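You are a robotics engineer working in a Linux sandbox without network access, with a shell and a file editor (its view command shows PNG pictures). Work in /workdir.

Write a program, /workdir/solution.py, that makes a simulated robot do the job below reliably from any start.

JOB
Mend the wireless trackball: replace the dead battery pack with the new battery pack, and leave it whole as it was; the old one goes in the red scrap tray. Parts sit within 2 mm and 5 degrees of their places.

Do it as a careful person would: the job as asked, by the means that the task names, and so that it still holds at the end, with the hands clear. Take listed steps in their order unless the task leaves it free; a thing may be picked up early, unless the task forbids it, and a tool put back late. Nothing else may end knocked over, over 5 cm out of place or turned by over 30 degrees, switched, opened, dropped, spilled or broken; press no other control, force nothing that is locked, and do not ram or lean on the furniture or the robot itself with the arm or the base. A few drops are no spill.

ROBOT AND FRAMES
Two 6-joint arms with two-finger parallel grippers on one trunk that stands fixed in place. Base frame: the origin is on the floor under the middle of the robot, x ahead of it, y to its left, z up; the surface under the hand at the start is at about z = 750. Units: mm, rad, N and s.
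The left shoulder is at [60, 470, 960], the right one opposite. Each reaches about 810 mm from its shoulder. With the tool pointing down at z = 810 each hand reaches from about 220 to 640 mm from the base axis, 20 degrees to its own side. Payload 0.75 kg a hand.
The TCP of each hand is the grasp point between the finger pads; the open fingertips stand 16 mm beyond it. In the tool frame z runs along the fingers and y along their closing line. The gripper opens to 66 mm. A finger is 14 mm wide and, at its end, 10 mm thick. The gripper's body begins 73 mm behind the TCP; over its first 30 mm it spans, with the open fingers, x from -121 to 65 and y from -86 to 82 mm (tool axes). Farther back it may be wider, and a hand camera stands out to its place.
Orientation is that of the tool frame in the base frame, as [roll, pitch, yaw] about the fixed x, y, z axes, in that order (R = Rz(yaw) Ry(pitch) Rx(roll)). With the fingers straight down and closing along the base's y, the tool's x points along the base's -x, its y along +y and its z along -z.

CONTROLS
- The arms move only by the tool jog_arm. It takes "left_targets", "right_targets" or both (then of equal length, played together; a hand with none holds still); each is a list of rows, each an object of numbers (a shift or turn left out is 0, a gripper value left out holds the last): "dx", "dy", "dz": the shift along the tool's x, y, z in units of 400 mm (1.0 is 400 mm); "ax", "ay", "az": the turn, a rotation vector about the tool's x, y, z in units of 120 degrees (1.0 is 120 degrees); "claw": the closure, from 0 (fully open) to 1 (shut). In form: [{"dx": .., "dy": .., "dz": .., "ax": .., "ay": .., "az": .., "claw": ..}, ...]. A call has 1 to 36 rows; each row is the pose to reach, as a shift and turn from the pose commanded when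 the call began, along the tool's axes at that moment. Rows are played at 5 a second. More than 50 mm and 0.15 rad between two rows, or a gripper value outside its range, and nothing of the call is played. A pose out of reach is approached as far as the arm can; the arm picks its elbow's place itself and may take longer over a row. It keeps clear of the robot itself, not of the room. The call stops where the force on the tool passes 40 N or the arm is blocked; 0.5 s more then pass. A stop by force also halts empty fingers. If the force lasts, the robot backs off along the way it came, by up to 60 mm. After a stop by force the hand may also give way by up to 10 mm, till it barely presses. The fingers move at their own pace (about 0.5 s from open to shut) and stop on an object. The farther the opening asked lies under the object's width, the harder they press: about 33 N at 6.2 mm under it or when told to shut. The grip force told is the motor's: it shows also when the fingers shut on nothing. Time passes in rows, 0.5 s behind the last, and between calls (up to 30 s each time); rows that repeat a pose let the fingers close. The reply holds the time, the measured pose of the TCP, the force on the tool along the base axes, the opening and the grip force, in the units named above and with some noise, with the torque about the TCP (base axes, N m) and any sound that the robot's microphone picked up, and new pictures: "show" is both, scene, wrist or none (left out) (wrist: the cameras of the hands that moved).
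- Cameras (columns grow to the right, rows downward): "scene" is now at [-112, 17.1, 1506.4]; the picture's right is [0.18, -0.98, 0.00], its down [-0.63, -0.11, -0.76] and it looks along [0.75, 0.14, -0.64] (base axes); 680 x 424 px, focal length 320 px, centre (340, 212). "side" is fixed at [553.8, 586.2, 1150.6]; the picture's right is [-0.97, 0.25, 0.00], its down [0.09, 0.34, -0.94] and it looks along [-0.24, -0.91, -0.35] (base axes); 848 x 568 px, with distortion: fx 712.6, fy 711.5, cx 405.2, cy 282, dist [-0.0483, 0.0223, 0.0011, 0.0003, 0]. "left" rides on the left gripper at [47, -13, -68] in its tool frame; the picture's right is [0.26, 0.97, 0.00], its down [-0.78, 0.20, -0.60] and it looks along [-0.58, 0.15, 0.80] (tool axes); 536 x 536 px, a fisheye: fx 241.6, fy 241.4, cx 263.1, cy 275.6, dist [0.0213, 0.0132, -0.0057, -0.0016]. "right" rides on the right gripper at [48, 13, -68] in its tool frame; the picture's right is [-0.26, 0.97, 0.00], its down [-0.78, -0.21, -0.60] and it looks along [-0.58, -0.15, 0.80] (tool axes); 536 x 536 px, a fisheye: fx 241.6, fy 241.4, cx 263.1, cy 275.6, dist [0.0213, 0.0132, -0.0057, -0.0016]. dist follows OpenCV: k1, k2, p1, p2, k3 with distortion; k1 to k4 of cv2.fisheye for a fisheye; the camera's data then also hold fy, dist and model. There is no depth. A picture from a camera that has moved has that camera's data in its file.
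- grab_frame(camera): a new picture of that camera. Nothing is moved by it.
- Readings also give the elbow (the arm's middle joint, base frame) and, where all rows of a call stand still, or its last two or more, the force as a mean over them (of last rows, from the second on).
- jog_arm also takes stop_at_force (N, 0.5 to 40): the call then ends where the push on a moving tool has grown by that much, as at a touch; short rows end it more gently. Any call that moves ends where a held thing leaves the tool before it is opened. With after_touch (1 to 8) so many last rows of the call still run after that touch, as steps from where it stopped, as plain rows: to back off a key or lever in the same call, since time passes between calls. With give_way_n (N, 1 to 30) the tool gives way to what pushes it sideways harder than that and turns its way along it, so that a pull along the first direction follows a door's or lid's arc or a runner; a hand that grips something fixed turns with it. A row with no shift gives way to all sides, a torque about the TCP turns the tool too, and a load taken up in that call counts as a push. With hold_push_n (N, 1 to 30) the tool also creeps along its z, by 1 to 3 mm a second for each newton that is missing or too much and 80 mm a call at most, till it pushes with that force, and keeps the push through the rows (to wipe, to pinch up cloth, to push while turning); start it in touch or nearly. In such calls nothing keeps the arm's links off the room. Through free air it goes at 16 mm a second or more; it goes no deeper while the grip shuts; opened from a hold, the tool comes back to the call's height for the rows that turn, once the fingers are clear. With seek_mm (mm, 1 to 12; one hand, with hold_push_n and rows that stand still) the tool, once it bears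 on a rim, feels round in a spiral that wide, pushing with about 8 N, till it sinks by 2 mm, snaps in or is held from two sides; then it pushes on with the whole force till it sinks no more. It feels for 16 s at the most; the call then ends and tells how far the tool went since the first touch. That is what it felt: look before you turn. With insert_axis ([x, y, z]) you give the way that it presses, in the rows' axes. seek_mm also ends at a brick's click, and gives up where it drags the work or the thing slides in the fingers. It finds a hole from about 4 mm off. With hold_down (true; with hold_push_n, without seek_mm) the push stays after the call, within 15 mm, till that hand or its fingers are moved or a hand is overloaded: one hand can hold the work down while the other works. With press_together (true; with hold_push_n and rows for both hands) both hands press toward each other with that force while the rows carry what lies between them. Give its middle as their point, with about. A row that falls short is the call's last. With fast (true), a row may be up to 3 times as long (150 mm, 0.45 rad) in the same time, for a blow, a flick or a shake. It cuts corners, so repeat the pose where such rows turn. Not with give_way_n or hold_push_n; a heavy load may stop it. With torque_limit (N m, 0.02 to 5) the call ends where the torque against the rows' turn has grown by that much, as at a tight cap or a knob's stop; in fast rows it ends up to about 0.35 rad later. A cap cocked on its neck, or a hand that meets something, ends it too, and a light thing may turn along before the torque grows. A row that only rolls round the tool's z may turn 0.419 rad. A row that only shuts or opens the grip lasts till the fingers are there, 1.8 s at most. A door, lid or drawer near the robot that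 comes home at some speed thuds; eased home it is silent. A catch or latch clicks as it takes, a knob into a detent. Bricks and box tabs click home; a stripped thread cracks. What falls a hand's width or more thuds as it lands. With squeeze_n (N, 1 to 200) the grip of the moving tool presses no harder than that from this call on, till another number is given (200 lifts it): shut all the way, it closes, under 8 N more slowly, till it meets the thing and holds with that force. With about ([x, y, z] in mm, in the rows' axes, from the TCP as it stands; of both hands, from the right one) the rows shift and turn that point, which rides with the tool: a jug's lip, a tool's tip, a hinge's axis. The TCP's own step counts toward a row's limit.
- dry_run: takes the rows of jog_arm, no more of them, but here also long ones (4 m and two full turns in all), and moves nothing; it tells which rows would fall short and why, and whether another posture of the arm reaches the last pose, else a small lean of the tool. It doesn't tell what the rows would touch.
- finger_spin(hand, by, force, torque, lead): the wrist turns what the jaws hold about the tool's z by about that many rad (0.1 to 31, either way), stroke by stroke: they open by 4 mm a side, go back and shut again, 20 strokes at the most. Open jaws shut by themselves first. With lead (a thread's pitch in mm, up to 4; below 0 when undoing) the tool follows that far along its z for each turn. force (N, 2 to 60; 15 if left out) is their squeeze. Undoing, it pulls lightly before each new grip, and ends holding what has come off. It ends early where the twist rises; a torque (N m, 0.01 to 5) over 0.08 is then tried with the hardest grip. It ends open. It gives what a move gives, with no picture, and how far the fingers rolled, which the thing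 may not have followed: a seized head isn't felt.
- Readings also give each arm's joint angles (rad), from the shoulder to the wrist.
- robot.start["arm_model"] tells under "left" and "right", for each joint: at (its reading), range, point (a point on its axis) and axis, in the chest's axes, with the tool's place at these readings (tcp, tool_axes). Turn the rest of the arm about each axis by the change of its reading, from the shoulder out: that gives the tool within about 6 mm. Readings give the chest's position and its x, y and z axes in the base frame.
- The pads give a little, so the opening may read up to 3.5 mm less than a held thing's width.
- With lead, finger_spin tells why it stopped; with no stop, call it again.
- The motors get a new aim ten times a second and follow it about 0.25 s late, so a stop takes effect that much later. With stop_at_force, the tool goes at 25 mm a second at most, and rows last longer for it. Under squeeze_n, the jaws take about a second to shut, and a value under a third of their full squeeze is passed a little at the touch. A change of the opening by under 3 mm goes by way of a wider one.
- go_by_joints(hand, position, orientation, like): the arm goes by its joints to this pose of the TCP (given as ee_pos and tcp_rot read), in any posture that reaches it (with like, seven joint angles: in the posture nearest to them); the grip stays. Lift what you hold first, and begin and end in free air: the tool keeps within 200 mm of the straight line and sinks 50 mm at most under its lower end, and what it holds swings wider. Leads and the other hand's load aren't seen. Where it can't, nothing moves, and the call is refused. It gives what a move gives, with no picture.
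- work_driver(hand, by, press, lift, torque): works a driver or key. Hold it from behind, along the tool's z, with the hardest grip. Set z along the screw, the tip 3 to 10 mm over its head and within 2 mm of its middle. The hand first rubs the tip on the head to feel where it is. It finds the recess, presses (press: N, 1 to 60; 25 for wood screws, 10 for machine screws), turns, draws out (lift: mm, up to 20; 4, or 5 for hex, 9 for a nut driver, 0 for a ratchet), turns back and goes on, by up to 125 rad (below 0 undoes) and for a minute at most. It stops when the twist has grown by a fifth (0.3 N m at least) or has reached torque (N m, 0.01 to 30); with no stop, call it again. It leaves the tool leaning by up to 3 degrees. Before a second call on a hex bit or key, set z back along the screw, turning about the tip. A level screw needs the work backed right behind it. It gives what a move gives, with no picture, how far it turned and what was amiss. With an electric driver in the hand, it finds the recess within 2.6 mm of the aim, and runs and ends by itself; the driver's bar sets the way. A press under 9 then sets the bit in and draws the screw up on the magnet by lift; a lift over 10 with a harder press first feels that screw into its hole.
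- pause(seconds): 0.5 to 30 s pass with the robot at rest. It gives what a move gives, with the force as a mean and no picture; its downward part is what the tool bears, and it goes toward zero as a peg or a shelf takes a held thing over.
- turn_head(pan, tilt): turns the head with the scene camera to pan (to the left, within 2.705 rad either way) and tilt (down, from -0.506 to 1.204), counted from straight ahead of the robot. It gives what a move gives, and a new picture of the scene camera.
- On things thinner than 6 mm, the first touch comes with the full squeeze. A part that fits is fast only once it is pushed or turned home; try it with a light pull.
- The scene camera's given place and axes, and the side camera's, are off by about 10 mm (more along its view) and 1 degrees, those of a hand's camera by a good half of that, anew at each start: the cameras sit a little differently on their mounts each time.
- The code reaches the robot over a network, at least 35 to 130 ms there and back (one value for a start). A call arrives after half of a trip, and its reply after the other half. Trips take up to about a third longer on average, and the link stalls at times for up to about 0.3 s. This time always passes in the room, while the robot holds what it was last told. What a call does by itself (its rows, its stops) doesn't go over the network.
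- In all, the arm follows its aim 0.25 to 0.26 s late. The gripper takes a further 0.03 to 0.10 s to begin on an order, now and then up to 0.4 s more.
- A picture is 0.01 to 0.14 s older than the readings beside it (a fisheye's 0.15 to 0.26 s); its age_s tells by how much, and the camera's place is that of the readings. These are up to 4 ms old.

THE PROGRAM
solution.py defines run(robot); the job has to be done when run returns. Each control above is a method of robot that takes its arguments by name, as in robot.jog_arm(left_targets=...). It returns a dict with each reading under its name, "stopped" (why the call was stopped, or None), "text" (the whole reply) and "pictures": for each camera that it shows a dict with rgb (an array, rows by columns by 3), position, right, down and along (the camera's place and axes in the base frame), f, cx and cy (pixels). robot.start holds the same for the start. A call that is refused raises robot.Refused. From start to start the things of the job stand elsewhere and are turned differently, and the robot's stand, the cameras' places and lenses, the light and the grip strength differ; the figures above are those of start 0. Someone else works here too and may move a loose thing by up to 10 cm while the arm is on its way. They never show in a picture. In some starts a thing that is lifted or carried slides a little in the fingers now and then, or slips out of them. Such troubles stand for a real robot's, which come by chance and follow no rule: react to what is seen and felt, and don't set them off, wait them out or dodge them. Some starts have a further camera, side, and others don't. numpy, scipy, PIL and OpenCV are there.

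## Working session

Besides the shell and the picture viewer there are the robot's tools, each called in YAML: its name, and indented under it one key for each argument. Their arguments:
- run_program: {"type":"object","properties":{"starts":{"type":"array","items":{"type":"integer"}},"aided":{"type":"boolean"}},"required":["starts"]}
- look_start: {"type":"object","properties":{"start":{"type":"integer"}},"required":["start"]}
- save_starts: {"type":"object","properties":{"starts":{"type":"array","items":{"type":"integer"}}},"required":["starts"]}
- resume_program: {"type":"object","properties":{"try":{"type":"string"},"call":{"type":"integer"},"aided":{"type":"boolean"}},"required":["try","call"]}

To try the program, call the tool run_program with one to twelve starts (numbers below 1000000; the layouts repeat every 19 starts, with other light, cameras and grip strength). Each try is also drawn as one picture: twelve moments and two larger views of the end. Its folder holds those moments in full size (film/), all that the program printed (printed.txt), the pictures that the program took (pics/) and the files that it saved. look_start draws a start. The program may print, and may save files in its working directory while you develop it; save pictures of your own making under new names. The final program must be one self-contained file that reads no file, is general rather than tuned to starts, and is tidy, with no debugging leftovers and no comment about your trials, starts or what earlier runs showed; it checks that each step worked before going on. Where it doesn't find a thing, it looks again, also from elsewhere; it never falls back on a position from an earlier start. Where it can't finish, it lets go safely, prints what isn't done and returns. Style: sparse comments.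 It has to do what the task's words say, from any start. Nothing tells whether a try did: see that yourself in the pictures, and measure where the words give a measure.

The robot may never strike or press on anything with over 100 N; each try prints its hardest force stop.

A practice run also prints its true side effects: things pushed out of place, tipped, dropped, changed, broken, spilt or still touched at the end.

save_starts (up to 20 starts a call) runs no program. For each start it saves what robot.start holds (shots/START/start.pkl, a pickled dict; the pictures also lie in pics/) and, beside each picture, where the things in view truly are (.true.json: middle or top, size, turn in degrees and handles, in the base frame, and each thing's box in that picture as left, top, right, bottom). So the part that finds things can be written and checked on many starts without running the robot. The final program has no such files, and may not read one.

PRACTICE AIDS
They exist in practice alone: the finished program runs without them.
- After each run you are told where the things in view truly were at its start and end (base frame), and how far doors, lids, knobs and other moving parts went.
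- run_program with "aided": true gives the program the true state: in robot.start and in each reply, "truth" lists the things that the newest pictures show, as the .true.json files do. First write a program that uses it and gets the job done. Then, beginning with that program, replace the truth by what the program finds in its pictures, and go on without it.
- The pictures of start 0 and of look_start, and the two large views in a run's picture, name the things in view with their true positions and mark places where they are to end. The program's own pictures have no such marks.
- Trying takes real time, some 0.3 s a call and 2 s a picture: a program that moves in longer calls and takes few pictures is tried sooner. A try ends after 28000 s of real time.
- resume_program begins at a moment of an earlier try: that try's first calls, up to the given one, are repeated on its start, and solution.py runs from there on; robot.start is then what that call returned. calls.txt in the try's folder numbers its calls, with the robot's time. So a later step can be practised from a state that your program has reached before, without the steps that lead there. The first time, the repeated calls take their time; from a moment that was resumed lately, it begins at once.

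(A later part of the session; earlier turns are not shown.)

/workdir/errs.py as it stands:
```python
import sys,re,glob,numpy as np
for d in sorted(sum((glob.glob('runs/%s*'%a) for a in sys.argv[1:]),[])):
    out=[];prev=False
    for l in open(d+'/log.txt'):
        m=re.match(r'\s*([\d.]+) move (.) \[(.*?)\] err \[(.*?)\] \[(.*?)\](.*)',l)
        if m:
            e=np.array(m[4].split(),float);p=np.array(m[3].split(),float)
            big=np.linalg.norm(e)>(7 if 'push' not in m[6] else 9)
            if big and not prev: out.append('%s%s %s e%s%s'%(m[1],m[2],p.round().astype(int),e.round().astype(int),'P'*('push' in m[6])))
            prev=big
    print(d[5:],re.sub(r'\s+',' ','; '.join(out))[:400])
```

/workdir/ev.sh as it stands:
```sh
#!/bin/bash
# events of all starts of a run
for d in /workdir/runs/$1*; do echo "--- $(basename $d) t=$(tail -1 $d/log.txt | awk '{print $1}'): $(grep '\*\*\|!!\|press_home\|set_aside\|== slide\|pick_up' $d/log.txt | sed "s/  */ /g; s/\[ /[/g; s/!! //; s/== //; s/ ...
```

run_program:
  starts: [1000,1001,1002,1003,1004,1005,1006,1007,1008,1009,1010,1011]

```text
start 1000: the program ran to its end; ended at 387 s after 268 calls; force stops 0; side effects: none; picture: runs/040_start1000/film.png
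truly, at the start (base frame, mm): wireless trackball middle [297.0, 78.0, 772.0], turned -96.0 degrees; new battery pack middle [413.0, -62.0, 757.0], turned 47.0 degrees; palm cover middle [266.0, 81.0, 775.0], turned -96.0 degrees; red scrap tray top [290.0, -135.0, 754.0], turned -90.0 degrees; lid middle [570.0, 45.0, 960.0], turned -90.0 degrees; scrap tray middle [290.0, -135.0, 760.0], turned -90.0 degrees; sponge middle [468.0, 275.0, 766.0]; mug middle [510.0, 145.0, 797.0], turned -150.0 degrees; print button middle [582.0, 254.0, 803.0], slid to -0.0 (shut 0.0, open 2.0); game case middle [550.0, -86.0, 785.0], turned -101.0 degrees; red game controller button 3 middle [530.0, 393.0, 791.0], slid to -0.0 (shut 0.0, open 2.0); red game controller right stick middle [521.0, 419.0, 801.0], turned to 0.0 degrees (shut -22.0, open 22.0); red game controller button 2 middle [541.0, 382.0, 789.0], slid to -0.0 (shut 0.0, open 2.0); cross screwdriver middle [475.0, -265.0, 765.0], turned -76.0 degrees; water bottle middle [570.0, 45.0, 856.0], turned -90.0 degrees; game case middle [550.0, -83.0, 771.0], turned -84.0 degrees
truly, at the end (base frame, mm): wireless trackball middle [297.0, 83.0, 772.0], turned -95.0 degrees; new battery pack middle [273.0, 85.0, 765.0], turned -95.0 degrees; palm cover middle [266.0, 85.0, 775.0], turned -93.0 degrees; dead battery pack middle [292.0, -139.0, 761.0], turned 178.0 degrees; red scrap tray top [289.0, -135.0, 754.0], turned -90.0 degrees; instruction card middle [308.0, -302.0, 751.0], turned -89.0 degrees; red game controller right stick middle [521.0, 419.0, 801.0], turned to 0.0 degrees (shut -22.0, open 22.0); sponge middle [468.0, 275.0, 766.0]; red game controller middle [507.0, 445.0, 771.0], turned -90.0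 degrees; cross screwdriver middle [475.0, -265.0, 765.0], turned -76.0 degrees; red game controller left stick middle [544.0, 497.0, 796.0], turned to 0.0 degrees (shut -22.0, open 22.0); scrap tray middle [289.0, -135.0, 760.0], turned -90.0 degrees; red game controller right trigger button middle [562.0, 396.0, 760.0], slid to -0.0 (shut 0.0, open 4.0); marker pen middle [475.0, 610.0, 759.0], turned -102.0 degrees; print button middle [582.0, 254.0, 803.0], slid to -0.0 (shut 0.0, open 2.0); mug middle [510.0, 145.0, 797.0], turned -150.0 degrees
truly, parts that move: print button slides from 0 (shut) to 2 (open) mm: -0 at the start, -0 to -0 on the way, -0 at the end; red game controller button 3 slides from 0 (shut) to 2 (open) mm: -0 at the start, -0 to -0 on the way, -0 at the end; red game controller right stick turns from -22 (shut) to 22 (open) degrees: 0 at the start, 0 to 0 on the way, 0 at the end; red game controller button 2 slides from 0 (shut) to 2 (open) mm: -0 at the start, -0 to -0 on the way, -0 at the end; red game controller button 4 slides from 0 (shut) to 2 (open) mm: -0 at the start, -0 to -0 on the way, -0 at the end; red game controller button 1 slides from 0 (shut) to 2 (open) mm: -0 at the start, -0 to -0 on the way, -0 at the end; label printer lid turns from 0 (shut) to 105 (open) degrees: -0 at the start, -0 to -0 on the way, -0 at the end; red game controller direction pad slides from 0 (shut) to 2 (open) mm: -0 at the start, -0 to -0 on the way, -0 at the end
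Done.

start 1001: the program ran to its end; ended at 378 s after 247 calls; force stops 0; side effects: none; picture: runs/040_start1001/film.png
truly, at the start (base frame, mm): wireless trackball middle [406.0, -59.0, 772.0], turned -104.0 degrees; new battery pack middle [269.0, -28.0, 757.0], turned 163.0 degrees; palm cover middle [376.0, -52.0, 775.0], turned -104.0 degrees; red scrap tray top [340.0, -185.0, 754.0], turned -90.0 degrees; instruction card middle [363.0, -328.0, 751.0], turned -95.0 degrees; lid middle [620.0, -5.0, 960.0], turned -90.0 degrees; cross screwdriver middle [525.0, -315.0, 765.0], turned -76.0 degrees; mug middle [560.0, 95.0, 797.0], turned -150.0 degrees; scrap tray middle [340.0, -185.0, 760.0], turned -90.0 degrees; water bottle middle [620.0, -5.0, 856.0], turned -90.0 degrees; sponge middle [518.0, 225.0, 766.0]; print button middle [632.0, 204.0, 803.0], slid to -0.0 (shut 0.0, open 2.0); game case middle [600.0, -136.0, 785.0], turned -101.0 degrees; game case middle [600.0, -133.0, 771.0], turned -84.0 degrees; game case middle [600.0, -130.0, 757.0], turned -95.0 degrees; red game controller right stick middle [571.0, 369.0, 801.0], turned to 0.0 degrees (shut -22.0, open 22.0)
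truly, at the end (base frame, mm): wireless trackball middle [404.0, -57.0, 772.0], turned -106.0 degrees; new battery pack middle [381.0, -51.0, 765.0], turned -105.0 degrees; palm cover middle [375.0, -49.0, 775.0], turned -106.0 degrees; dead battery pack middle [339.0, -186.0, 761.0], turned 25.0 degrees; red scrap tray top [340.0, -185.0, 754.0], turned -90.0 degrees; instruction card middle [363.0, -328.0, 751.0], turned -95.0 degrees; scrap tray middle [340.0, -185.0, 760.0], turned -90.0 degrees; cross screwdriver middle [525.0, -315.0, 765.0], turned -76.0 degrees; red game controller right stick middle [571.0, 369.0, 801.0], turned to 0.0 degrees (shut -22.0, open 22.0); red game controller middle [557.0, 395.0, 771.0], turned -90.0 degrees; marker pen middle [525.0, 560.0, 759.0], turned -102.0 degrees; sponge middle [518.0, 225.0, 766.0]
truly, parts that move: print button slides from 0 (shut) to 2 (open) mm: -0 at the start, -0 to -0 on the way, -0 at the end; red game controller right stick turns from -22 (shut) to 22 (open) degrees: 0 at the start, 0 to 0 on the way, 0 at the end; red game controller left stick turns from -22 (shut) to 22 (open) degrees: 0 at the start, 0 to 0 on the way, 0 at the end; red game controller direction pad slides from 0 (shut) to 2 (open) mm: -0 at the start, -0 to -0 on the way, -0 at the end; red game controller button 2 slides from 0 (shut) to 2 (open) mm: -0 at the start, -0 to -0 on the way, -0 at the end; label printer lid turns from 0 (shut) to 105 (open) degrees: -0 at the start, -0 to -0 on the way, -0 at the end; clone button slides from 0 (shut) to 2 (open) mm: -0 at the start, -0 to -0 on the way, -0 at the end; duplicator power switch turns from -9 (shut) to 9 (open) degrees: -9 at the start, -9 to -9 on the way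, -9 at the end
Done.

start 1002: the program ran to its end; ended at 429 s after 284 calls; force stops 0; side effects: none; picture: runs/040_start1002/film.png
truly, at the start (base frame, mm): wireless trackball middle [420.0, -36.0, 772.0], turned -96.0 degrees; new battery pack middle [431.0, 93.0, 757.0], turned -172.0 degrees; palm cover middle [390.0, -33.0, 775.0], turned -96.0 degrees; red scrap tray top [288.0, -97.0, 754.0], turned -177.0 degrees; sponge middle [518.0, 225.0, 766.0]; mug middle [560.0, 95.0, 797.0], turned -150.0 degrees; lid middle [620.0, -5.0, 960.0], turned -90.0 degrees; print button middle [632.0, 204.0, 803.0], slid to -0.0 (shut 0.0, open 2.0); scrap tray middle [288.0, -97.0, 760.0], turned -177.0 degrees; water bottle middle [620.0, -5.0, 856.0], turned -90.0 degrees; red game controller right stick middle [571.0, 369.0, 801.0], turned to 0.0 degrees (shut -22.0, open 22.0); red game controller middle [557.0, 395.0, 771.0], turned -90.0 degrees; label printer middle [673.0, 230.0, 788.0], turned -90.0 degrees; label printer lid middle [709.0, 230.0, 833.0], turned to -0.0 degrees (shut 0.0, open 105.0); red game controller direction pad middle [570.0, 421.0, 794.0], slid to -0.0 (shut 0.0, open 2.0); instruction card middle [343.0, -358.0, 751.0], turned -90.0 degrees
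truly, at the end (base frame, mm): wireless trackball middle [418.0, -39.0, 772.0], turned -95.0 degrees; new battery pack middle [394.0, -37.0, 765.0], turned -95.0 degrees; palm cover middle [388.0, -36.0, 775.0], turned -96.0 degrees; dead battery pack middle [286.0, -99.0, 761.0], turned 42.0 degrees; red scrap tray top [288.0, -97.0, 754.0], turned -177.0 degrees; instruction card middle [343.0, -358.0, 751.0], turned -90.0 degrees; cross screwdriver middle [525.0, -315.0, 765.0], turned -76.0 degrees; red game controller right stick middle [571.0, 369.0, 801.0], turned to 0.0 degrees (shut -22.0, open 22.0); scrap tray middle [288.0, -97.0, 760.0], turned -177.0 degrees; sponge middle [518.0, 225.0, 766.0]; red game controller middle [557.0, 395.0, 771.0], turned -90.0 degrees; red game controller left stick middle [594.0, 447.0, 796.0], turned to 0.0 degrees (shut -22.0, open 22.0); marker pen middle [525.0, 560.0, 759.0], turned -102.0 degrees
truly, parts that move: print button slides from 0 (shut) to 2 (open) mm: -0 at the start, -0 to -0 on the way, -0 at the end; red game controller right stick turns from -22 (shut) to 22 (open) degrees: 0 at the start, 0 to 0 on the way, 0 at the end; label printer lid turns from 0 (shut) to 105 (open) degrees: -0 at the start, -0 to -0 on the way, -0 at the end; red game controller direction pad slides from 0 (shut) to 2 (open) mm: -0 at the start, -0 to -0 on the way, -0 at the end; red game controller left stick turns from -22 (shut) to 22 (open) degrees: 0 at the start, 0 to 0 on the way, 0 at the end; red game controller button 2 slides from 0 (shut) to 2 (open) mm: -0 at the start, -0 to -0 on the way, -0 at the end; red game controller right trigger button slides from 0 (shut) to 4 (open) mm: -0 at the start, -0 to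 -0 on the way, -0 at the end; red game controller button 3 slides from 0 (shut) to 2 (open) mm: -0 at the start, -0 to -0 on the way, -0 at the end
Done.

start 1003: the program ran to its end; ended at 388 s after 255 calls; force stops 0; side effects: none; picture: runs/040_start1003/film.png
truly, at the start (base frame, mm): wireless trackball middle [373.0, 33.0, 772.0], turned -110.0 degrees; new battery pack middle [305.0, 207.0, 757.0], turned 49.0 degrees; palm cover middle [345.0, 43.0, 775.0], turned -110.0 degrees; red scrap tray top [340.0, -135.0, 754.0], turned -90.0 degrees; scrap tray middle [340.0, -135.0, 760.0], turned -90.0 degrees; sponge middle [518.0, 275.0, 766.0]; instruction card middle [344.0, -290.0, 751.0], turned -90.0 degrees; mug middle [560.0, 145.0, 797.0], turned -150.0 degrees; red game controller right stick middle [571.0, 419.0, 801.0], turned to 0.0 degrees (shut -22.0, open 22.0); print button middle [632.0, 254.0, 803.0], slid to -0.0 (shut 0.0, open 2.0); red game controller button 3 middle [580.0, 393.0, 791.0], slid to -0.0 (shut 0.0, open 2.0); lid middle [620.0, 45.0, 960.0], turned -90.0 degrees; red game controller button 2 middle [591.0, 382.0, 789.0], slid to -0.0 (shut 0.0, open 2.0); red game controller button 1 middle [602.0, 393.0, 787.0], slid to -0.0 (shut 0.0, open 2.0); cross screwdriver middle [525.0, -265.0, 765.0], turned -76.0 degrees; red game controller home button middle [580.0, 445.0, 791.0], slid to -0.0 (shut 0.0, open 2.0)
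truly, at the end (base frame, mm): wireless trackball middle [378.0, 33.0, 772.0], turned -109.0 degrees; new battery pack middle [356.0, 41.0, 765.0], turned -109.0 degrees; palm cover middle [349.0, 43.0, 775.0], turned -108.0 degrees; dead battery pack middle [341.0, -135.0, 761.0], turned 12.0 degrees; red scrap tray top [340.0, -135.0, 754.0], turned -90.0 degrees; instruction card middle [344.0, -290.0, 751.0], turned -90.0 degrees; scrap tray middle [340.0, -135.0, 760.0], turned -90.0 degrees; sponge middle [518.0, 275.0, 766.0]; red game controller right stick middle [571.0, 419.0, 801.0], turned to 0.0 degrees (shut -22.0, open 22.0); red game controller direction pad middle [570.0, 471.0, 794.0], slid to -0.0 (shut 0.0, open 2.0); cross screwdriver middle [525.0, -265.0, 765.0], turned -76.0 degrees; red game controller button 3 middle [580.0, 393.0, 791.0], slid to -0.0 (shut 0.0, open 2.0); red game controller home button middle [580.0, 445.0, 791.0], slid to -0.0 (shut 0.0, open 2.0); red game controller middle [557.0, 445.0, 771.0], turned -90.0 degrees; red game controller button 2 middle [591.0, 382.0, 789.0], slid to -0.0 (shut 0.0, open 2.0); red game controller button 1 middle [602.0, 393.0, 787.0], slid to -0.0 (shut 0.0, open 2.0)
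truly, parts that move: red game controller right stick turns from -22 (shut) to 22 (open) degrees: 0 at the start, 0 to 0 on the way, 0 at the end; print button slides from 0 (shut) to 2 (open) mm: -0 at the start, -0 to -0 on the way, -0 at the end; red game controller button 3 slides from 0 (shut) to 2 (open) mm: -0 at the start, -0 to -0 on the way, -0 at the end; red game controller button 2 slides from 0 (shut) to 2 (open) mm: -0 at the start, -0 to -0 on the way, -0 at the end; red game controller button 1 slides from 0 (shut) to 2 (open) mm: -0 at the start, -0 to -0 on the way, -0 at the end; red game controller home button slides from 0 (shut) to 2 (open) mm: -0 at the start, -0 to -0 on the way, -0 at the end; red game controller direction pad slides from 0 (shut) to 2 (open) mm: -0 at the start, -0 to -0 on the way, -0 at the end; red game controller left stick turns from -22 (shut) to 22 (open) degrees: 0 at the start, 0 to 0 on the way, 0 at the end
Done.

start 1004: the program ran to its end; ended at 358 s after 245 calls; force stops 0; side effects: none; picture: runs/040_start1004/film.png
truly, at the start (base frame, mm): wireless trackball middle [384.0, 119.0, 772.0], turned -38.0 degrees; new battery pack middle [323.0, 6.0, 757.0], turned 60.0 degrees; palm cover middle [365.0, 95.0, 775.0], turned -38.0 degrees; red scrap tray top [298.0, -100.0, 754.0], turned 10.0 degrees; sponge middle [518.0, 225.0, 766.0]; mug middle [560.0, 95.0, 797.0], turned -150.0 degrees; red game controller right stick middle [571.0, 369.0, 801.0], turned to 0.0 degrees (shut -22.0, open 22.0); red game controller button 3 middle [580.0, 343.0, 791.0], slid to -0.0 (shut 0.0, open 2.0); scrap tray middle [298.0, -100.0, 760.0], turned 10.0 degrees; red game controller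 button 2 middle [591.0, 332.0, 789.0], slid to -0.0 (shut 0.0, open 2.0); print button middle [632.0, 204.0, 803.0], slid to -0.0 (shut 0.0, open 2.0); lid middle [620.0, -5.0, 960.0], turned -90.0 degrees; red game controller button 4 middle [591.0, 354.0, 789.0], slid to -0.0 (shut 0.0, open 2.0); red game controller button 1 middle [602.0, 343.0, 787.0], slid to -0.0 (shut 0.0, open 2.0); red game controller middle [557.0, 395.0, 771.0], turned -90.0 degrees; red game controller direction pad middle [570.0, 421.0, 794.0], slid to -0.0 (shut 0.0, open 2.0)
truly, at the end (base frame, mm): wireless trackball middle [384.0, 112.0, 772.0], turned -38.0 degrees; new battery pack middle [369.0, 93.0, 765.0], turned -38.0 degrees; palm cover middle [365.0, 88.0, 775.0], turned -37.0 degrees; dead battery pack middle [299.0, -101.0, 761.0], turned 178.0 degrees; red scrap tray top [298.0, -100.0, 754.0], turned 10.0 degrees; instruction card middle [347.0, -282.0, 751.0], turned -81.0 degrees; red game controller right stick middle [571.0, 369.0, 801.0], turned to 0.0 degrees (shut -22.0, open 22.0); red game controller direction pad middle [570.0, 421.0, 794.0], slid to -0.0 (shut 0.0, open 2.0); cross screwdriver middle [525.0, -315.0, 765.0], turned -76.0 degrees; red game controller home button middle [580.0, 395.0, 791.0], slid to -0.0 (shut 0.0, open 2.0); red game controller middle [557.0, 395.0, 771.0], turned -90.0 degrees; red game controller button 3 middle [580.0, 343.0, 791.0], slid to -0.0 (shut 0.0, open 2.0); marker pen middle [525.0, 560.0, 759.0], turned -102.0 degrees; scrap tray middle [298.0, -100.0, 760.0], turned 10.0 degrees; sponge middle [518.0, 225.0, 766.0]; red game controller left stick middle [594.0, 447.0, 796.0], turned to 0.0 degrees (shut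 -22.0, open 22.0)
truly, parts that move: red game controller right stick turns from -22 (shut) to 22 (open) degrees: 0 at the start, 0 to 0 on the way, 0 at the end; red game controller button 3 slides from 0 (shut) to 2 (open) mm: -0 at the start, -0 to -0 on the way, -0 at the end; red game controller button 2 slides from 0 (shut) to 2 (open) mm: -0 at the start, -0 to -0 on the way, -0 at the end; print button slides from 0 (shut) to 2 (open) mm: -0 at the start, -0 to -0 on the way, -0 at the end; red game controller button 4 slides from 0 (shut) to 2 (open) mm: -0 at the start, -0 to -0 on the way, -0 at the end; red game controller button 1 slides from 0 (shut) to 2 (open) mm: -0 at the start, -0 to -0 on the way, -0 at the end; red game controller direction pad slides from 0 (shut) to 2 (open) mm: -0 at the start, -0 to -0 on the way, -0 at the end; red game controller left stick turns from -22 (shut) to 22 (open) degrees: 0 at the start, 0 to 0 on the way, 0 at the end
Done.

start 1005: the program ran to its end; ended at 374 s after 245 calls; force stops 0; side effects: none; picture: runs/040_start1005/film.png
truly, at the start (base frame, mm): wireless trackball middle [453.0, 62.0, 772.0], turned -82.0 degrees; new battery pack middle [358.0, -76.0, 757.0], turned -7.0 degrees; palm cover middle [423.0, 57.0, 775.0], turned -82.0 degrees; red scrap tray top [351.0, -182.0, 754.0], turned 9.0 degrees; scrap tray middle [351.0, -182.0, 760.0], turned 9.0 degrees; lid middle [670.0, -55.0, 960.0], turned -90.0 degrees; instruction card middle [391.0, -338.0, 751.0], turned -84.0 degrees; sponge middle [568.0, 175.0, 766.0]; water bottle middle [670.0, -55.0, 856.0], turned -90.0 degrees; game case middle [650.0, -186.0, 785.0], turned -101.0 degrees; mug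 middle [610.0, 45.0, 797.0], turned -150.0 degrees; game case middle [650.0, -183.0, 771.0], turned -84.0 degrees; game case middle [650.0, -180.0, 757.0], turned -95.0 degrees; red game controller right stick middle [621.0, 319.0, 801.0], turned to 0.0 degrees (shut -22.0, open 22.0); cross screwdriver middle [575.0, -365.0, 765.0], turned -76.0 degrees; red game controller button 3 middle [630.0, 293.0, 791.0], slid to -0.0 (shut 0.0, open 2.0)
truly, at the end (base frame, mm): wireless trackball middle [445.0, 82.0, 772.0], turned -86.0 degrees; new battery pack middle [421.0, 80.0, 765.0], turned -86.0 degrees; palm cover middle [415.0, 80.0, 775.0], turned -86.0 degrees; dead battery pack middle [351.0, -182.0, 761.0], turned 18.0 degrees; red scrap tray top [351.0, -182.0, 754.0], turned 9.0 degrees; instruction card middle [391.0, -338.0, 751.0], turned -84.0 degrees; scrap tray middle [351.0, -182.0, 760.0], turned 9.0 degrees; cross screwdriver middle [575.0, -365.0, 765.0], turned -76.0 degrees; marker pen middle [575.0, 510.0, 759.0], turned -102.0 degrees; red game controller direction pad middle [620.0, 371.0, 794.0], slid to -0.0 (shut 0.0, open 2.0); red game controller right stick middle [621.0, 319.0, 801.0], turned to 0.0 degrees (shut -22.0, open 22.0); red game controller home button middle [630.0, 345.0, 791.0], slid to -0.0 (shut 0.0, open 2.0); red game controller middle [607.0, 345.0, 771.0], turned -90.0 degrees; red game controller left stick middle [644.0, 397.0, 796.0], turned to 0.0 degrees (shut -22.0, open 22.0); red game controller button 3 middle [630.0, 293.0, 791.0], slid to -0.0 (shut 0.0, open 2.0); red game controller button 4 middle [641.0, 304.0, 789.0], slid to -0.0 (shut 0.0, open 2.0)
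truly, parts that move: red game controller right stick turns from -22 (shut) to 22 (open) degrees: 0 at the start, 0 to 0 on the way, 0 at the end; red game controller button 3 slides from 0 (shut) to 2 (open) mm: -0 at the start, -0 to -0 on the way, -0 at the end; red game controller button 2 slides from 0 (shut) to 2 (open) mm: -0 at the start, -0 to -0 on the way, -0 at the end; print button slides from 0 (shut) to 2 (open) mm: -0 at the start, -0 to -0 on the way, -0 at the end; red game controller direction pad slides from 0 (shut) to 2 (open) mm: -0 at the start, -0 to -0 on the way, -0 at the end; red game controller left stick turns from -22 (shut) to 22 (open) degrees: 0 at the start, 0 to 0 on the way, 0 at the end; red game controller button 1 slides from 0 (shut) to 2 (open) mm: -0 at the start, -0 to -0 on the way, -0 at the end; red game controller button 4 slides from 0 (shut) to 2 (open) mm: -0 at the start, -0 to -0 on the way, -0 at the end
Done.

start 1006: the program ran to its end; ended at 369 s after 253 calls; force stops 0; side effects: none; picture: runs/040_start1006/film.png
truly, at the start (base frame, mm): wireless trackball middle [448.0, 96.0, 772.0], turned -16.0 degrees; new battery pack middle [536.0, -37.0, 757.0], turned -53.0 degrees; palm cover middle [440.0, 67.0, 775.0], turned -16.0 degrees; red scrap tray top [460.0, -195.0, 754.0], turned 19.0 degrees; scrap tray middle [460.0, -195.0, 760.0], turned 19.0 degrees; sponge middle [618.0, 175.0, 766.0]; lid middle [720.0, -55.0, 960.0], turned -90.0 degrees; instruction card middle [445.0, -406.0, 751.0], turned -91.0 degrees; red game controller right stick middle [671.0, 319.0, 801.0], turned to 0.0 degrees (shut -22.0, open 22.0); red game controller direction pad middle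 [670.0, 371.0, 794.0], slid to -0.0 (shut 0.0, open 2.0); mug middle [660.0, 45.0, 797.0], turned -150.0 degrees; red game controller middle [657.0, 345.0, 771.0], turned -90.0 degrees; water bottle middle [720.0, -55.0, 856.0], turned -90.0 degrees
truly, at the end (base frame, mm): wireless trackball middle [449.0, 97.0, 772.0], turned -16.0 degrees; new battery pack middle [442.0, 74.0, 765.0], turned -16.0 degrees; palm cover middle [440.0, 67.0, 775.0], turned -17.0 degrees; dead battery pack middle [460.0, -194.0, 761.0], turned 1.0 degrees; red scrap tray top [460.0, -195.0, 754.0], turned 19.0 degrees; instruction card middle [445.0, -406.0, 751.0], turned -91.0 degrees; scrap tray middle [460.0, -195.0, 760.0], turned 19.0 degrees; cross screwdriver middle [625.0, -365.0, 765.0], turned -76.0 degrees; marker pen middle [625.0, 510.0, 759.0], turned -102.0 degrees
truly, parts that move: red game controller right stick turns from -22 (shut) to 22 (open) degrees: 0 at the start, 0 to 0 on the way, 0 at the end; red game controller direction pad slides from 0 (shut) to 2 (open) mm: -0 at the start, -0 to -0 on the way, -0 at the end; top pedestal drawer slides from 0 (shut) to 455 (open) mm: 0 at the start, 0 to 0 on the way, 0 at the end; print button slides from 0 (shut) to 2 (open) mm: -0 at the start, -0 to -0 on the way, -0 at the end; label printer lid turns from 0 (shut) to 105 (open) degrees: -0 at the start, -0 to -0 on the way, -0 at the end; red game controller button 3 slides from 0 (shut) to 2 (open) mm: -0 at the start, -0 to -0 on the way, -0 at the end; red game controller button 4 slides from 0 (shut) to 2 (open) mm: -0 at the start, -0 to -0 on the way, -0 at the end; red game controller home button slides from 0 (shut) to 2 (open) mm: -0 at the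 start, -0 to -0 on the way, -0 at the end
Done.

start 1007: the program ran to its end; ended at 374 s after 250 calls; force stops 0; side effects: none; picture: runs/040_start1007/film.png
truly, at the start (base frame, mm): wireless trackball middle [549.0, -113.0, 772.0], turned -59.0 degrees; new battery pack middle [437.0, -136.0, 757.0], turned 165.0 degrees; palm cover middle [523.0, -128.0, 775.0], turned -59.0 degrees; red scrap tray top [484.0, 47.0, 754.0], turned -1.0 degrees; scrap tray middle [484.0, 47.0, 760.0], turned -1.0 degrees; instruction card middle [488.0, -296.0, 751.0], turned -86.0 degrees; mug middle [710.0, 95.0, 797.0], turned -150.0 degrees; sponge middle [668.0, 225.0, 766.0]; cross screwdriver middle [675.0, -315.0, 765.0], turned -76.0 degrees; lid middle [770.0, -5.0, 960.0], turned -90.0 degrees; water bottle middle [770.0, -5.0, 856.0], turned -90.0 degrees
truly, at the end (base frame, mm): wireless trackball middle [548.0, -109.0, 772.0], turned -62.0 degrees; new battery pack middle [527.0, -120.0, 765.0], turned -63.0 degrees; palm cover middle [521.0, -123.0, 775.0], turned -63.0 degrees; dead battery pack middle [493.0, 54.0, 761.0], turned 18.0 degrees; red scrap tray top [486.0, 48.0, 754.0], turned -1.0 degrees; instruction card middle [487.0, -297.0, 751.0], turned -86.0 degrees
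truly, parts that move: red game controller right stick turns from -22 (shut) to 22 (open) degrees: 0 at the start, 0 to 0 on the way, 0 at the end; red game controller button 3 slides from 0 (shut) to 2 (open) mm: -0 at the start, -0 to -0 on the way, -0 at the end; red game controller button 2 slides from 0 (shut) to 2 (open) mm: -0 at the start, -0 to -0 on the way, -0 at the end; top pedestal drawer slides from 0 (shut) to 455 (open) mm: 0 at the start, 0 to 0 on the way, 0 at the end; print button slides from 0 (shut) to 2 (open) mm: -0 at the start, -0 to -0 on the way, -0 at the end; label printer lid turns from 0 (shut) to 105 (open) degrees: -0 at the start, -0 to -0 on the way, -0 at the end
Done.

start 1008: the program ran to its end; ended at 377 s after 259 calls; force stops 0; side effects: none; picture: runs/040_start1008/film.png
truly, at the start (base frame, mm): wireless trackball middle [448.0, 42.0, 772.0], turned -95.0 degrees; new battery pack middle [335.0, 37.0, 757.0], turned -126.0 degrees; palm cover middle [417.0, 44.0, 775.0], turned -95.0 degrees; red scrap tray top [390.0, -135.0, 754.0], turned -90.0 degrees; scrap tray middle [390.0, -135.0, 760.0], turned -90.0 degrees; lid middle [670.0, 45.0, 960.0], turned -90.0 degrees; mug middle [610.0, 145.0, 797.0], turned -150.0 degrees; sponge middle [568.0, 275.0, 766.0]; instruction card middle [391.0, -284.0, 751.0], turned -106.0 degrees; water bottle middle [670.0, 45.0, 856.0], turned -90.0 degrees; print button middle [682.0, 254.0, 803.0], slid to -0.0 (shut 0.0, open 2.0)
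truly, at the end (base frame, mm): wireless trackball middle [453.0, 45.0, 772.0], turned -95.0 degrees; new battery pack middle [429.0, 47.0, 765.0], turned -95.0 degrees; palm cover middle [422.0, 47.0, 775.0], turned -96.0 degrees; dead battery pack middle [389.0, -135.0, 761.0], turned 2.0 degrees; red scrap tray top [390.0, -135.0, 754.0], turned -90.0 degrees; instruction card middle [391.0, -284.0, 751.0], turned -106.0 degrees; scrap tray middle [390.0, -135.0, 760.0], turned -90.0 degrees; sponge middle [568.0, 275.0, 766.0]; red game controller right stick middle [621.0, 419.0, 801.0], turned to 0.0 degrees (shut -22.0, open 22.0); cross screwdriver middle [575.0, -265.0, 765.0], turned -76.0 degrees; red game controller middle [607.0, 445.0, 771.0], turned -90.0 degrees; red game controller left stick middle [644.0, 497.0, 796.0], turned to 0.0 degrees (shut -22.0, open 22.0)
truly, parts that move: print button slides from 0 (shut) to 2 (open) mm: -0 at the start, -0 to -0 on the way, -0 at the end; red game controller right stick turns from -22 (shut) to 22 (open) degrees: 0 at the start, 0 to 0 on the way, 0 at the end; red game controller direction pad slides from 0 (shut) to 2 (open) mm: -0 at the start, -0 to -0 on the way, -0 at the end; red game controller left stick turns from -22 (shut) to 22 (open) degrees: 0 at the start, 0 to 0 on the way, 0 at the end; label printer lid turns from 0 (shut) to 105 (open) degrees: -0 at the start, -0 to -0 on the way, -0 at the end; red game controller button 2 slides from 0 (shut) to 2 (open) mm: -0 at the start, -0 to -0 on the way, -0 at the end; red game controller right shoulder button slides from 0 (shut) to 2 (open) mm: -0 at the start, -0 to -0 on the way, -0 at the end; red game controller right trigger button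 slides from 0 (shut) to 4 (open) mm: -0 at the start, -0 to -0 on the way, -0 at the end
Done.

start 1009: the program ran to its end; ended at 426 s after 268 calls; force stops 0; side effects: none; picture: runs/040_start1009/film.png
truly, at the start (base frame, mm): wireless trackball middle [401.0, 5.0, 772.0], turned -91.0 degrees; new battery pack middle [318.0, 109.0, 757.0], turned -27.0 degrees; palm cover middle [370.0, 6.0, 775.0], turned -91.0 degrees; red scrap tray top [390.0, -135.0, 754.0], turned -90.0 degrees; scrap tray middle [390.0, -135.0, 760.0], turned -90.0 degrees; instruction card middle [432.0, -303.0, 751.0], turned -91.0 degrees; cross screwdriver middle [575.0, -265.0, 765.0], turned -76.0 degrees; lid middle [670.0, 45.0, 960.0], turned -90.0 degrees; game case middle [650.0, -86.0, 785.0], turned -101.0 degrees; mug middle [610.0, 145.0, 797.0], turned -150.0 degrees; game case middle [650.0, -83.0, 771.0], turned -84.0 degrees; sponge middle [568.0, 275.0, 766.0]; game case middle [650.0, -80.0, 757.0], turned -95.0 degrees; water bottle middle [670.0, 45.0, 856.0], turned -90.0 degrees; print button middle [682.0, 254.0, 803.0], slid to -0.0 (shut 0.0, open 2.0)
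truly, at the end (base frame, mm): wireless trackball middle [407.0, 16.0, 772.0], turned -93.0 degrees; new battery pack middle [383.0, 18.0, 765.0], turned -93.0 degrees; palm cover middle [376.0, 18.0, 775.0], turned -92.0 degrees; dead battery pack middle [390.0, -134.0, 761.0], turned 2.0 degrees; red scrap tray top [390.0, -135.0, 754.0], turned -90.0 degrees; instruction card middle [432.0, -303.0, 751.0], turned -91.0 degrees; scrap tray middle [390.0, -135.0, 760.0], turned -90.0 degrees; sponge middle [568.0, 275.0, 766.0]; red game controller right stick middle [621.0, 419.0, 801.0], turned to 0.0 degrees (shut -22.0, open 22.0); red game controller middle [607.0, 445.0, 771.0], turned -90.0 degrees; cross screwdriver middle [575.0, -265.0, 765.0], turned -76.0 degrees; marker pen middle [575.0, 610.0, 759.0], turned -102.0 degrees
truly, parts that move: print button slides from 0 (shut) to 2 (open) mm: -0 at the start, -0 to -0 on the way, -0 at the end; red game controller right stick turns from -22 (shut) to 22 (open) degrees: 0 at the start, 0 to 0 on the way, 0 at the end; red game controller left stick turns from -22 (shut) to 22 (open) degrees: 0 at the start, 0 to 0 on the way, 0 at the end; red game controller button 2 slides from 0 (shut) to 2 (open) mm: -0 at the start, -0 to -0 on the way, -0 at the end; red game controller home button slides from 0 (shut) to 2 (open) mm: -0 at the start, -0 to -0 on the way, -0 at the end; red game controller button 3 slides from 0 (shut) to 2 (open) mm: -0 at the start, -0 to -0 on the way, -0 at the end; red game controller direction pad slides from 0 (shut) to 2 (open) mm: -0 at the start, -0 to -0 on the way, -0 at the end; top pedestal drawer slides from 0 (shut) to 455 (open) mm: 0 at the start, 0 to 0 on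 the way, 0 at the end
Done.

start 1010: the program ran to its end; ended at 412 s after 262 calls; force stops 0; side effects: none; picture: runs/040_start1010/film.png
truly, at the start (base frame, mm): wireless trackball middle [383.0, 10.0, 772.0], turned -124.0 degrees; new battery pack middle [392.0, 152.0, 757.0], turned 169.0 degrees; palm cover middle [358.0, 27.0, 775.0], turned -124.0 degrees; red scrap tray top [390.0, -135.0, 754.0], turned -90.0 degrees; scrap tray middle [390.0, -135.0, 760.0], turned -90.0 degrees; instruction card middle [375.0, -270.0, 751.0], turned -92.0 degrees; cross screwdriver middle [575.0, -265.0, 765.0], turned -76.0 degrees; game case middle [650.0, -86.0, 785.0], turned -101.0 degrees; game case middle [650.0, -83.0, 771.0], turned -84.0 degrees; lid middle [670.0, 45.0, 960.0], turned -90.0 degrees; game case middle [650.0, -80.0, 757.0], turned -95.0 degrees; water bottle middle [670.0, 45.0, 856.0], turned -90.0 degrees; mug middle [610.0, 145.0, 797.0], turned -150.0 degrees
truly, at the end (base frame, mm): wireless trackball middle [385.0, 8.0, 772.0], turned -130.0 degrees; new battery pack middle [367.0, 24.0, 765.0], turned -130.0 degrees; palm cover middle [362.0, 28.0, 775.0], turned -129.0 degrees; dead battery pack middle [390.0, -134.0, 761.0], turned 3.0 degrees; red scrap tray top [390.0, -135.0, 754.0], turned -90.0 degrees; instruction card middle [375.0, -270.0, 751.0], turned -92.0 degrees; scrap tray middle [390.0, -135.0, 760.0], turned -90.0 degrees; sponge middle [568.0, 275.0, 766.0]; cross screwdriver middle [575.0, -265.0, 765.0], turned -76.0 degrees; red game controller right stick middle [621.0, 419.0, 801.0], turned to 0.0 degrees (shut -22.0, open 22.0); red game controller direction pad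 middle [620.0, 471.0, 794.0], slid to -0.0 (shut 0.0, open 2.0); red game controller middle [607.0, 445.0, 771.0], turned -90.0 degrees
truly, parts that move: red game controller right stick turns from -22 (shut) to 22 (open) degrees: 0 at the start, 0 to 0 on the way, 0 at the end; red game controller direction pad slides from 0 (shut) to 2 (open) mm: -0 at the start, -0 to -0 on the way, -0 at the end; red game controller left stick turns from -22 (shut) to 22 (open) degrees: 0 at the start, 0 to 0 on the way, 0 at the end; print button slides from 0 (shut) to 2 (open) mm: -0 at the start, -0 to -0 on the way, -0 at the end; top pedestal drawer slides from 0 (shut) to 455 (open) mm: 0 at the start, 0 to 0 on the way, 0 at the end; red game controller button 2 slides from 0 (shut) to 2 (open) mm: -0 at the start, -0 to -0 on the way, -0 at the end; red game controller button 3 slides from 0 (shut) to 2 (open) mm: -0 at the start, -0 to -0 on the way, -0 at the end; red game controller button 4 slides from 0 (shut) to 2 (open) mm: -0 at the start, -0 to -0 on the way, -0 at the end
Done.

start 1011: the program ran to its end; ended at 596 s after 410 calls; force stops 0; side effects: none; picture: runs/040_start1011/film.png
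truly, at the start (base frame, mm): wireless trackball middle [450.0, -55.0, 772.0], turned -88.0 degrees; new battery pack middle [397.0, 98.0, 757.0], turned 83.0 degrees; palm cover middle [419.0, -56.0, 775.0], turned -88.0 degrees; red scrap tray top [440.0, -185.0, 754.0], turned -90.0 degrees; sponge middle [618.0, 225.0, 766.0]; mug middle [660.0, 95.0, 797.0], turned -150.0 degrees; scrap tray middle [440.0, -185.0, 760.0], turned -90.0 degrees; lid middle [720.0, -5.0, 960.0], turned -90.0 degrees; print button middle [732.0, 204.0, 803.0], slid to -0.0 (shut 0.0, open 2.0); water bottle middle [720.0, -5.0, 856.0], turned -90.0 degrees; instruction card middle [432.0, -350.0, 751.0], turned -97.0 degrees; red game controller button 3 middle [680.0, 343.0, 791.0], slid to -0.0 (shut 0.0, open 2.0); red game controller right stick middle [671.0, 369.0, 801.0], turned to 0.0 degrees (shut -22.0, open 22.0); red game controller button 2 middle [691.0, 332.0, 789.0], slid to -0.0 (shut 0.0, open 2.0); red game controller button 1 middle [702.0, 343.0, 787.0], slid to -0.0 (shut 0.0, open 2.0); red game controller home button middle [680.0, 395.0, 791.0], slid to -0.0 (shut 0.0, open 2.0)
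truly, at the end (base frame, mm): wireless trackball middle [449.0, -60.0, 772.0], turned -85.0 degrees; new battery pack middle [425.0, -62.0, 765.0], turned -85.0 degrees; palm cover middle [419.0, -63.0, 775.0], turned -87.0 degrees; dead battery pack middle [442.0, -183.0, 761.0], turned -6.0 degrees; red scrap tray top [440.0, -185.0, 754.0], turned -90.0 degrees; instruction card middle [432.0, -350.0, 751.0], turned -97.0 degrees; scrap tray middle [440.0, -185.0, 760.0], turned -90.0 degrees; cross screwdriver middle [625.0, -315.0, 765.0], turned -76.0 degrees
truly, parts that move: print button slides from 0 (shut) to 2 (open) mm: -0 at the start, -0 to -0 on the way, -0 at the end; red game controller button 3 slides from 0 (shut) to 2 (open) mm: -0 at the start, -0 to -0 on the way, -0 at the end; red game controller right stick turns from -22 (shut) to 22 (open) degrees: 0 at the start, 0 to 0 on the way, 0 at the end; red game controller button 2 slides from 0 (shut) to 2 (open) mm: -0 at the start, -0 to -0 on the way, -0 at the end; red game controller button 1 slides from 0 (shut) to 2 (open) mm: -0 at the start, -0 to -0 on the way, -0 at the end; red game controller home button slides from 0 (shut) to 2 (open) mm: -0 at the start, -0 to -0 on the way, -0 at the end; top pedestal drawer slides from 0 (shut) to 455 (open) mm: 0 at the start, 0 to 0 on the way, 0 at the end; red game controller button 4 slides from 0 (shut) to 2 (open) mm: -0 at the start, -0 to -0 on the way, -0 at the end
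While taking off the cover: the right arm was stopped: stopped in row 10 (right hand): the held thing left the tool; the commanded pose is now the measured one
While closing the cover: the cover is not where it was
Done.
```

```bash
cd /workdir; ls; W=50 ./ev.sh 040 | head -80; python3 errs.py 040 | head -40
```

```text
__pycache__
ba.py
build.sh
data.py
data_left.txt
data_right.txt
dev.py
ed.py
errs.py
ev.sh
eye.py
fing.py
fit1.py
fit2.py
fit3.py
fit4.py
fit5.py
fit6.py
lg.sh
lib.py
looks.py
mont.py
parts.py
pics
rl.sh
runs
s1.pkl
s2.pkl
shots
solution.py
src
src_v1
src_v2
src_v3
start0
state1.pkl
state2.pkl
state3.pkl
state4.pkl
summ.py
t_back.py
t_back2.py
t_c2.py
t_c3.py
t_chart.py
t_dead.py
t_dead2.py
t_feel.py
t_lim.py
t_lim2.py
t_mask.py
t_match.py
t_plan.py
t_search.py
t_tint.py
tbmodel.py
v
views.pkl
vis.py
x.py
x1.py
x2.py
x_drop.py
zoom.py
--- 040_start1000 t=387.2:  30 slide left left ; 112 pop ; 121 set_aside left; 175 pop ; 221 pick_up new pack; 278 press_home new pack; 299 snap ; 300 pick_up cover; 337 snap ; 357 slide left left ;
--- 040_start1001 t=377.7:  27 slide right right ; 108 pop ; 120 set_aside right; 190 pop ; 220 pick_up new pack; 252 shifted new pack [0.1 1. 1.5] [6.2 0.1 -0.1]; 261 shifted new pack [-0.1 -1.4 -1.3] [-7.2 -0.1 ; 265 press_home new pack; 275 snap ; 278 pick_up cover; 324 snap ; 345 slide right right ;
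--- 040_start1002 t=428.8:  28 slide right right ; 111 pop ; 123 set_aside right; 171 pop ; 213 pick_up new pack; 255 shifted new pack [2.9 0.4 -1.6] [0.1 -7.7 0.4; 255 unsuited [-1.2 -0.3 -0.2] [-180. -22. 180.]; 255 set_aside left; 264 shifted new pack [-1.3 -0.4 2.1] [-0.1 9.9 0.; 266 shifted new pack [1.5 0.1 -0.6] [0.1 -8.9 -0.; 271 pick_up new pack; 326 press_home new pack; 336 snap ; 337 pick_up cover; 373 snap ; 394 slide right right ;
--- 040_start1003 t=388.2:  29 slide left left ; 113 pop ; 125 set_aside right; 192 pop ; 206 shifted dead pack [-0.4 -1.7 -1.9] [-6.5 -0. ; 208 shifted dead pack [0.1 1.1 0.1] [6.3 -0.1 -0.; 222 pick_up new pack; 261 press_home new pack; 285 snap ; 289 pick_up cover; 333 snap ; 356 slide left left ;
--- 040_start1004 t=358.4:  31 slide left left ; 113 pop ; 125 set_aside left; 168 pop ; 194 shifted dead pack [0.2 -1.4 -0.7] [-7.3 -0.3 ; 213 pick_up new pack; 258 press_home new pack; 268 snap ; 270 pick_up cover; 304 snap ; 325 slide left left ;
--- 040_start1005 t=373.9:  30 slide left left ; 119 pop ; 128 set_aside right; 193 pop ; 224 pick_up new pack; 261 press_home new pack; 273 snap ; 274 pick_up cover; 317 snap ; 339 slide left left ;
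--- 040_start1006 t=368.5:  30 slide left left ; 118 pop ; 127 set_aside right; 183 pop ; 214 pick_up new pack; 253 press_home new pack; 264 snap ; 265 pick_up cover; 315 snap ; 338 slide left left ;
--- 040_start1007 t=373.7:  31 slide right right ; 108 pop ; 120 set_aside right; 184 pop ; 218 pick_up new pack; 265 press_home new pack; 278 snap ; 281 pick_up cover; 323 snap ; 342 slide right right ;
--- 040_start1008 t=377.3:  30 slide left left ; 117 pop ; 129 set_aside right; 183 pop ; 213 pick_up new pack; 256 press_home new pack; 280 snap ; 283 pick_up cover; 320 snap ; 342 slide left left ;
--- 040_start1009 t=426.4:  33 slide left right ; 123 pop ; 135 set_aside right; 204 pop ; 218 shifted dead pack [-0.4 -1.5 -1.3] [-7.3 0.4 ; 235 pick_up new pack; 283 press_home new pack; 309 snap ; 312 pick_up cover; 356 snap ; 380 slide left right ;
--- 040_start1010 t=412.1:  27 slide right left ; 118 pop ; 130 set_aside right; 197 pop ; 211 shifted dead pack [-0.3 -2. -1.9] [-8.1 0.1 0; 214 shifted dead pack [0.1 1.5 0.9] [7.9 -0.3 -0.; 227 pick_up new pack; 272 press_home new pack; 295 snap ; 300 pick_up cover; 344 snap ; 364 slide right left ;
--- 040_start1011 t=595.8:  27 slide right right ; 105 pop ; 108 snap stopped in row 10 (right hand): the held; 109 ** TROUBLE the right arm was stopped: stopped; 168 pop ; 180 set_aside right; 236 pop ; 266 pick_up new pack; 305 unsuited [-0.1 -2.2 -1. ] [-180. 1. 90.]; 305 set_aside left; 317 pick_up new pack; 393 set_aside right; 409 shifted new pack [0.1 2.2 -5.8] [-6.5 -0.1 -0; 423 pick_up new pack; 474 press_home new pack; 484 snap ; 487 pick_up cover; 502 ** TROUBLE the cover is not where it was; 505 pick_up cover; 544 snap ; 565 slide right right ;
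040_start1000 180.4r [329 27 856] e[-6 1 -4]; 227.3r [ 375 -111 1007] e[-3 1 7]
040_start1001 
040_start1002 
040_start1003 63.2r [337 -14 887] e[0 2 7]
040_start1004 
040_start1005 
040_start1006 98.0r [418 -38 834] e[1 3 7]
040_start1007 
040_start1008 
040_start1009 
040_start1010 
040_start1011 119.9r [421 -83 802] e[ 7 3 21]P
```

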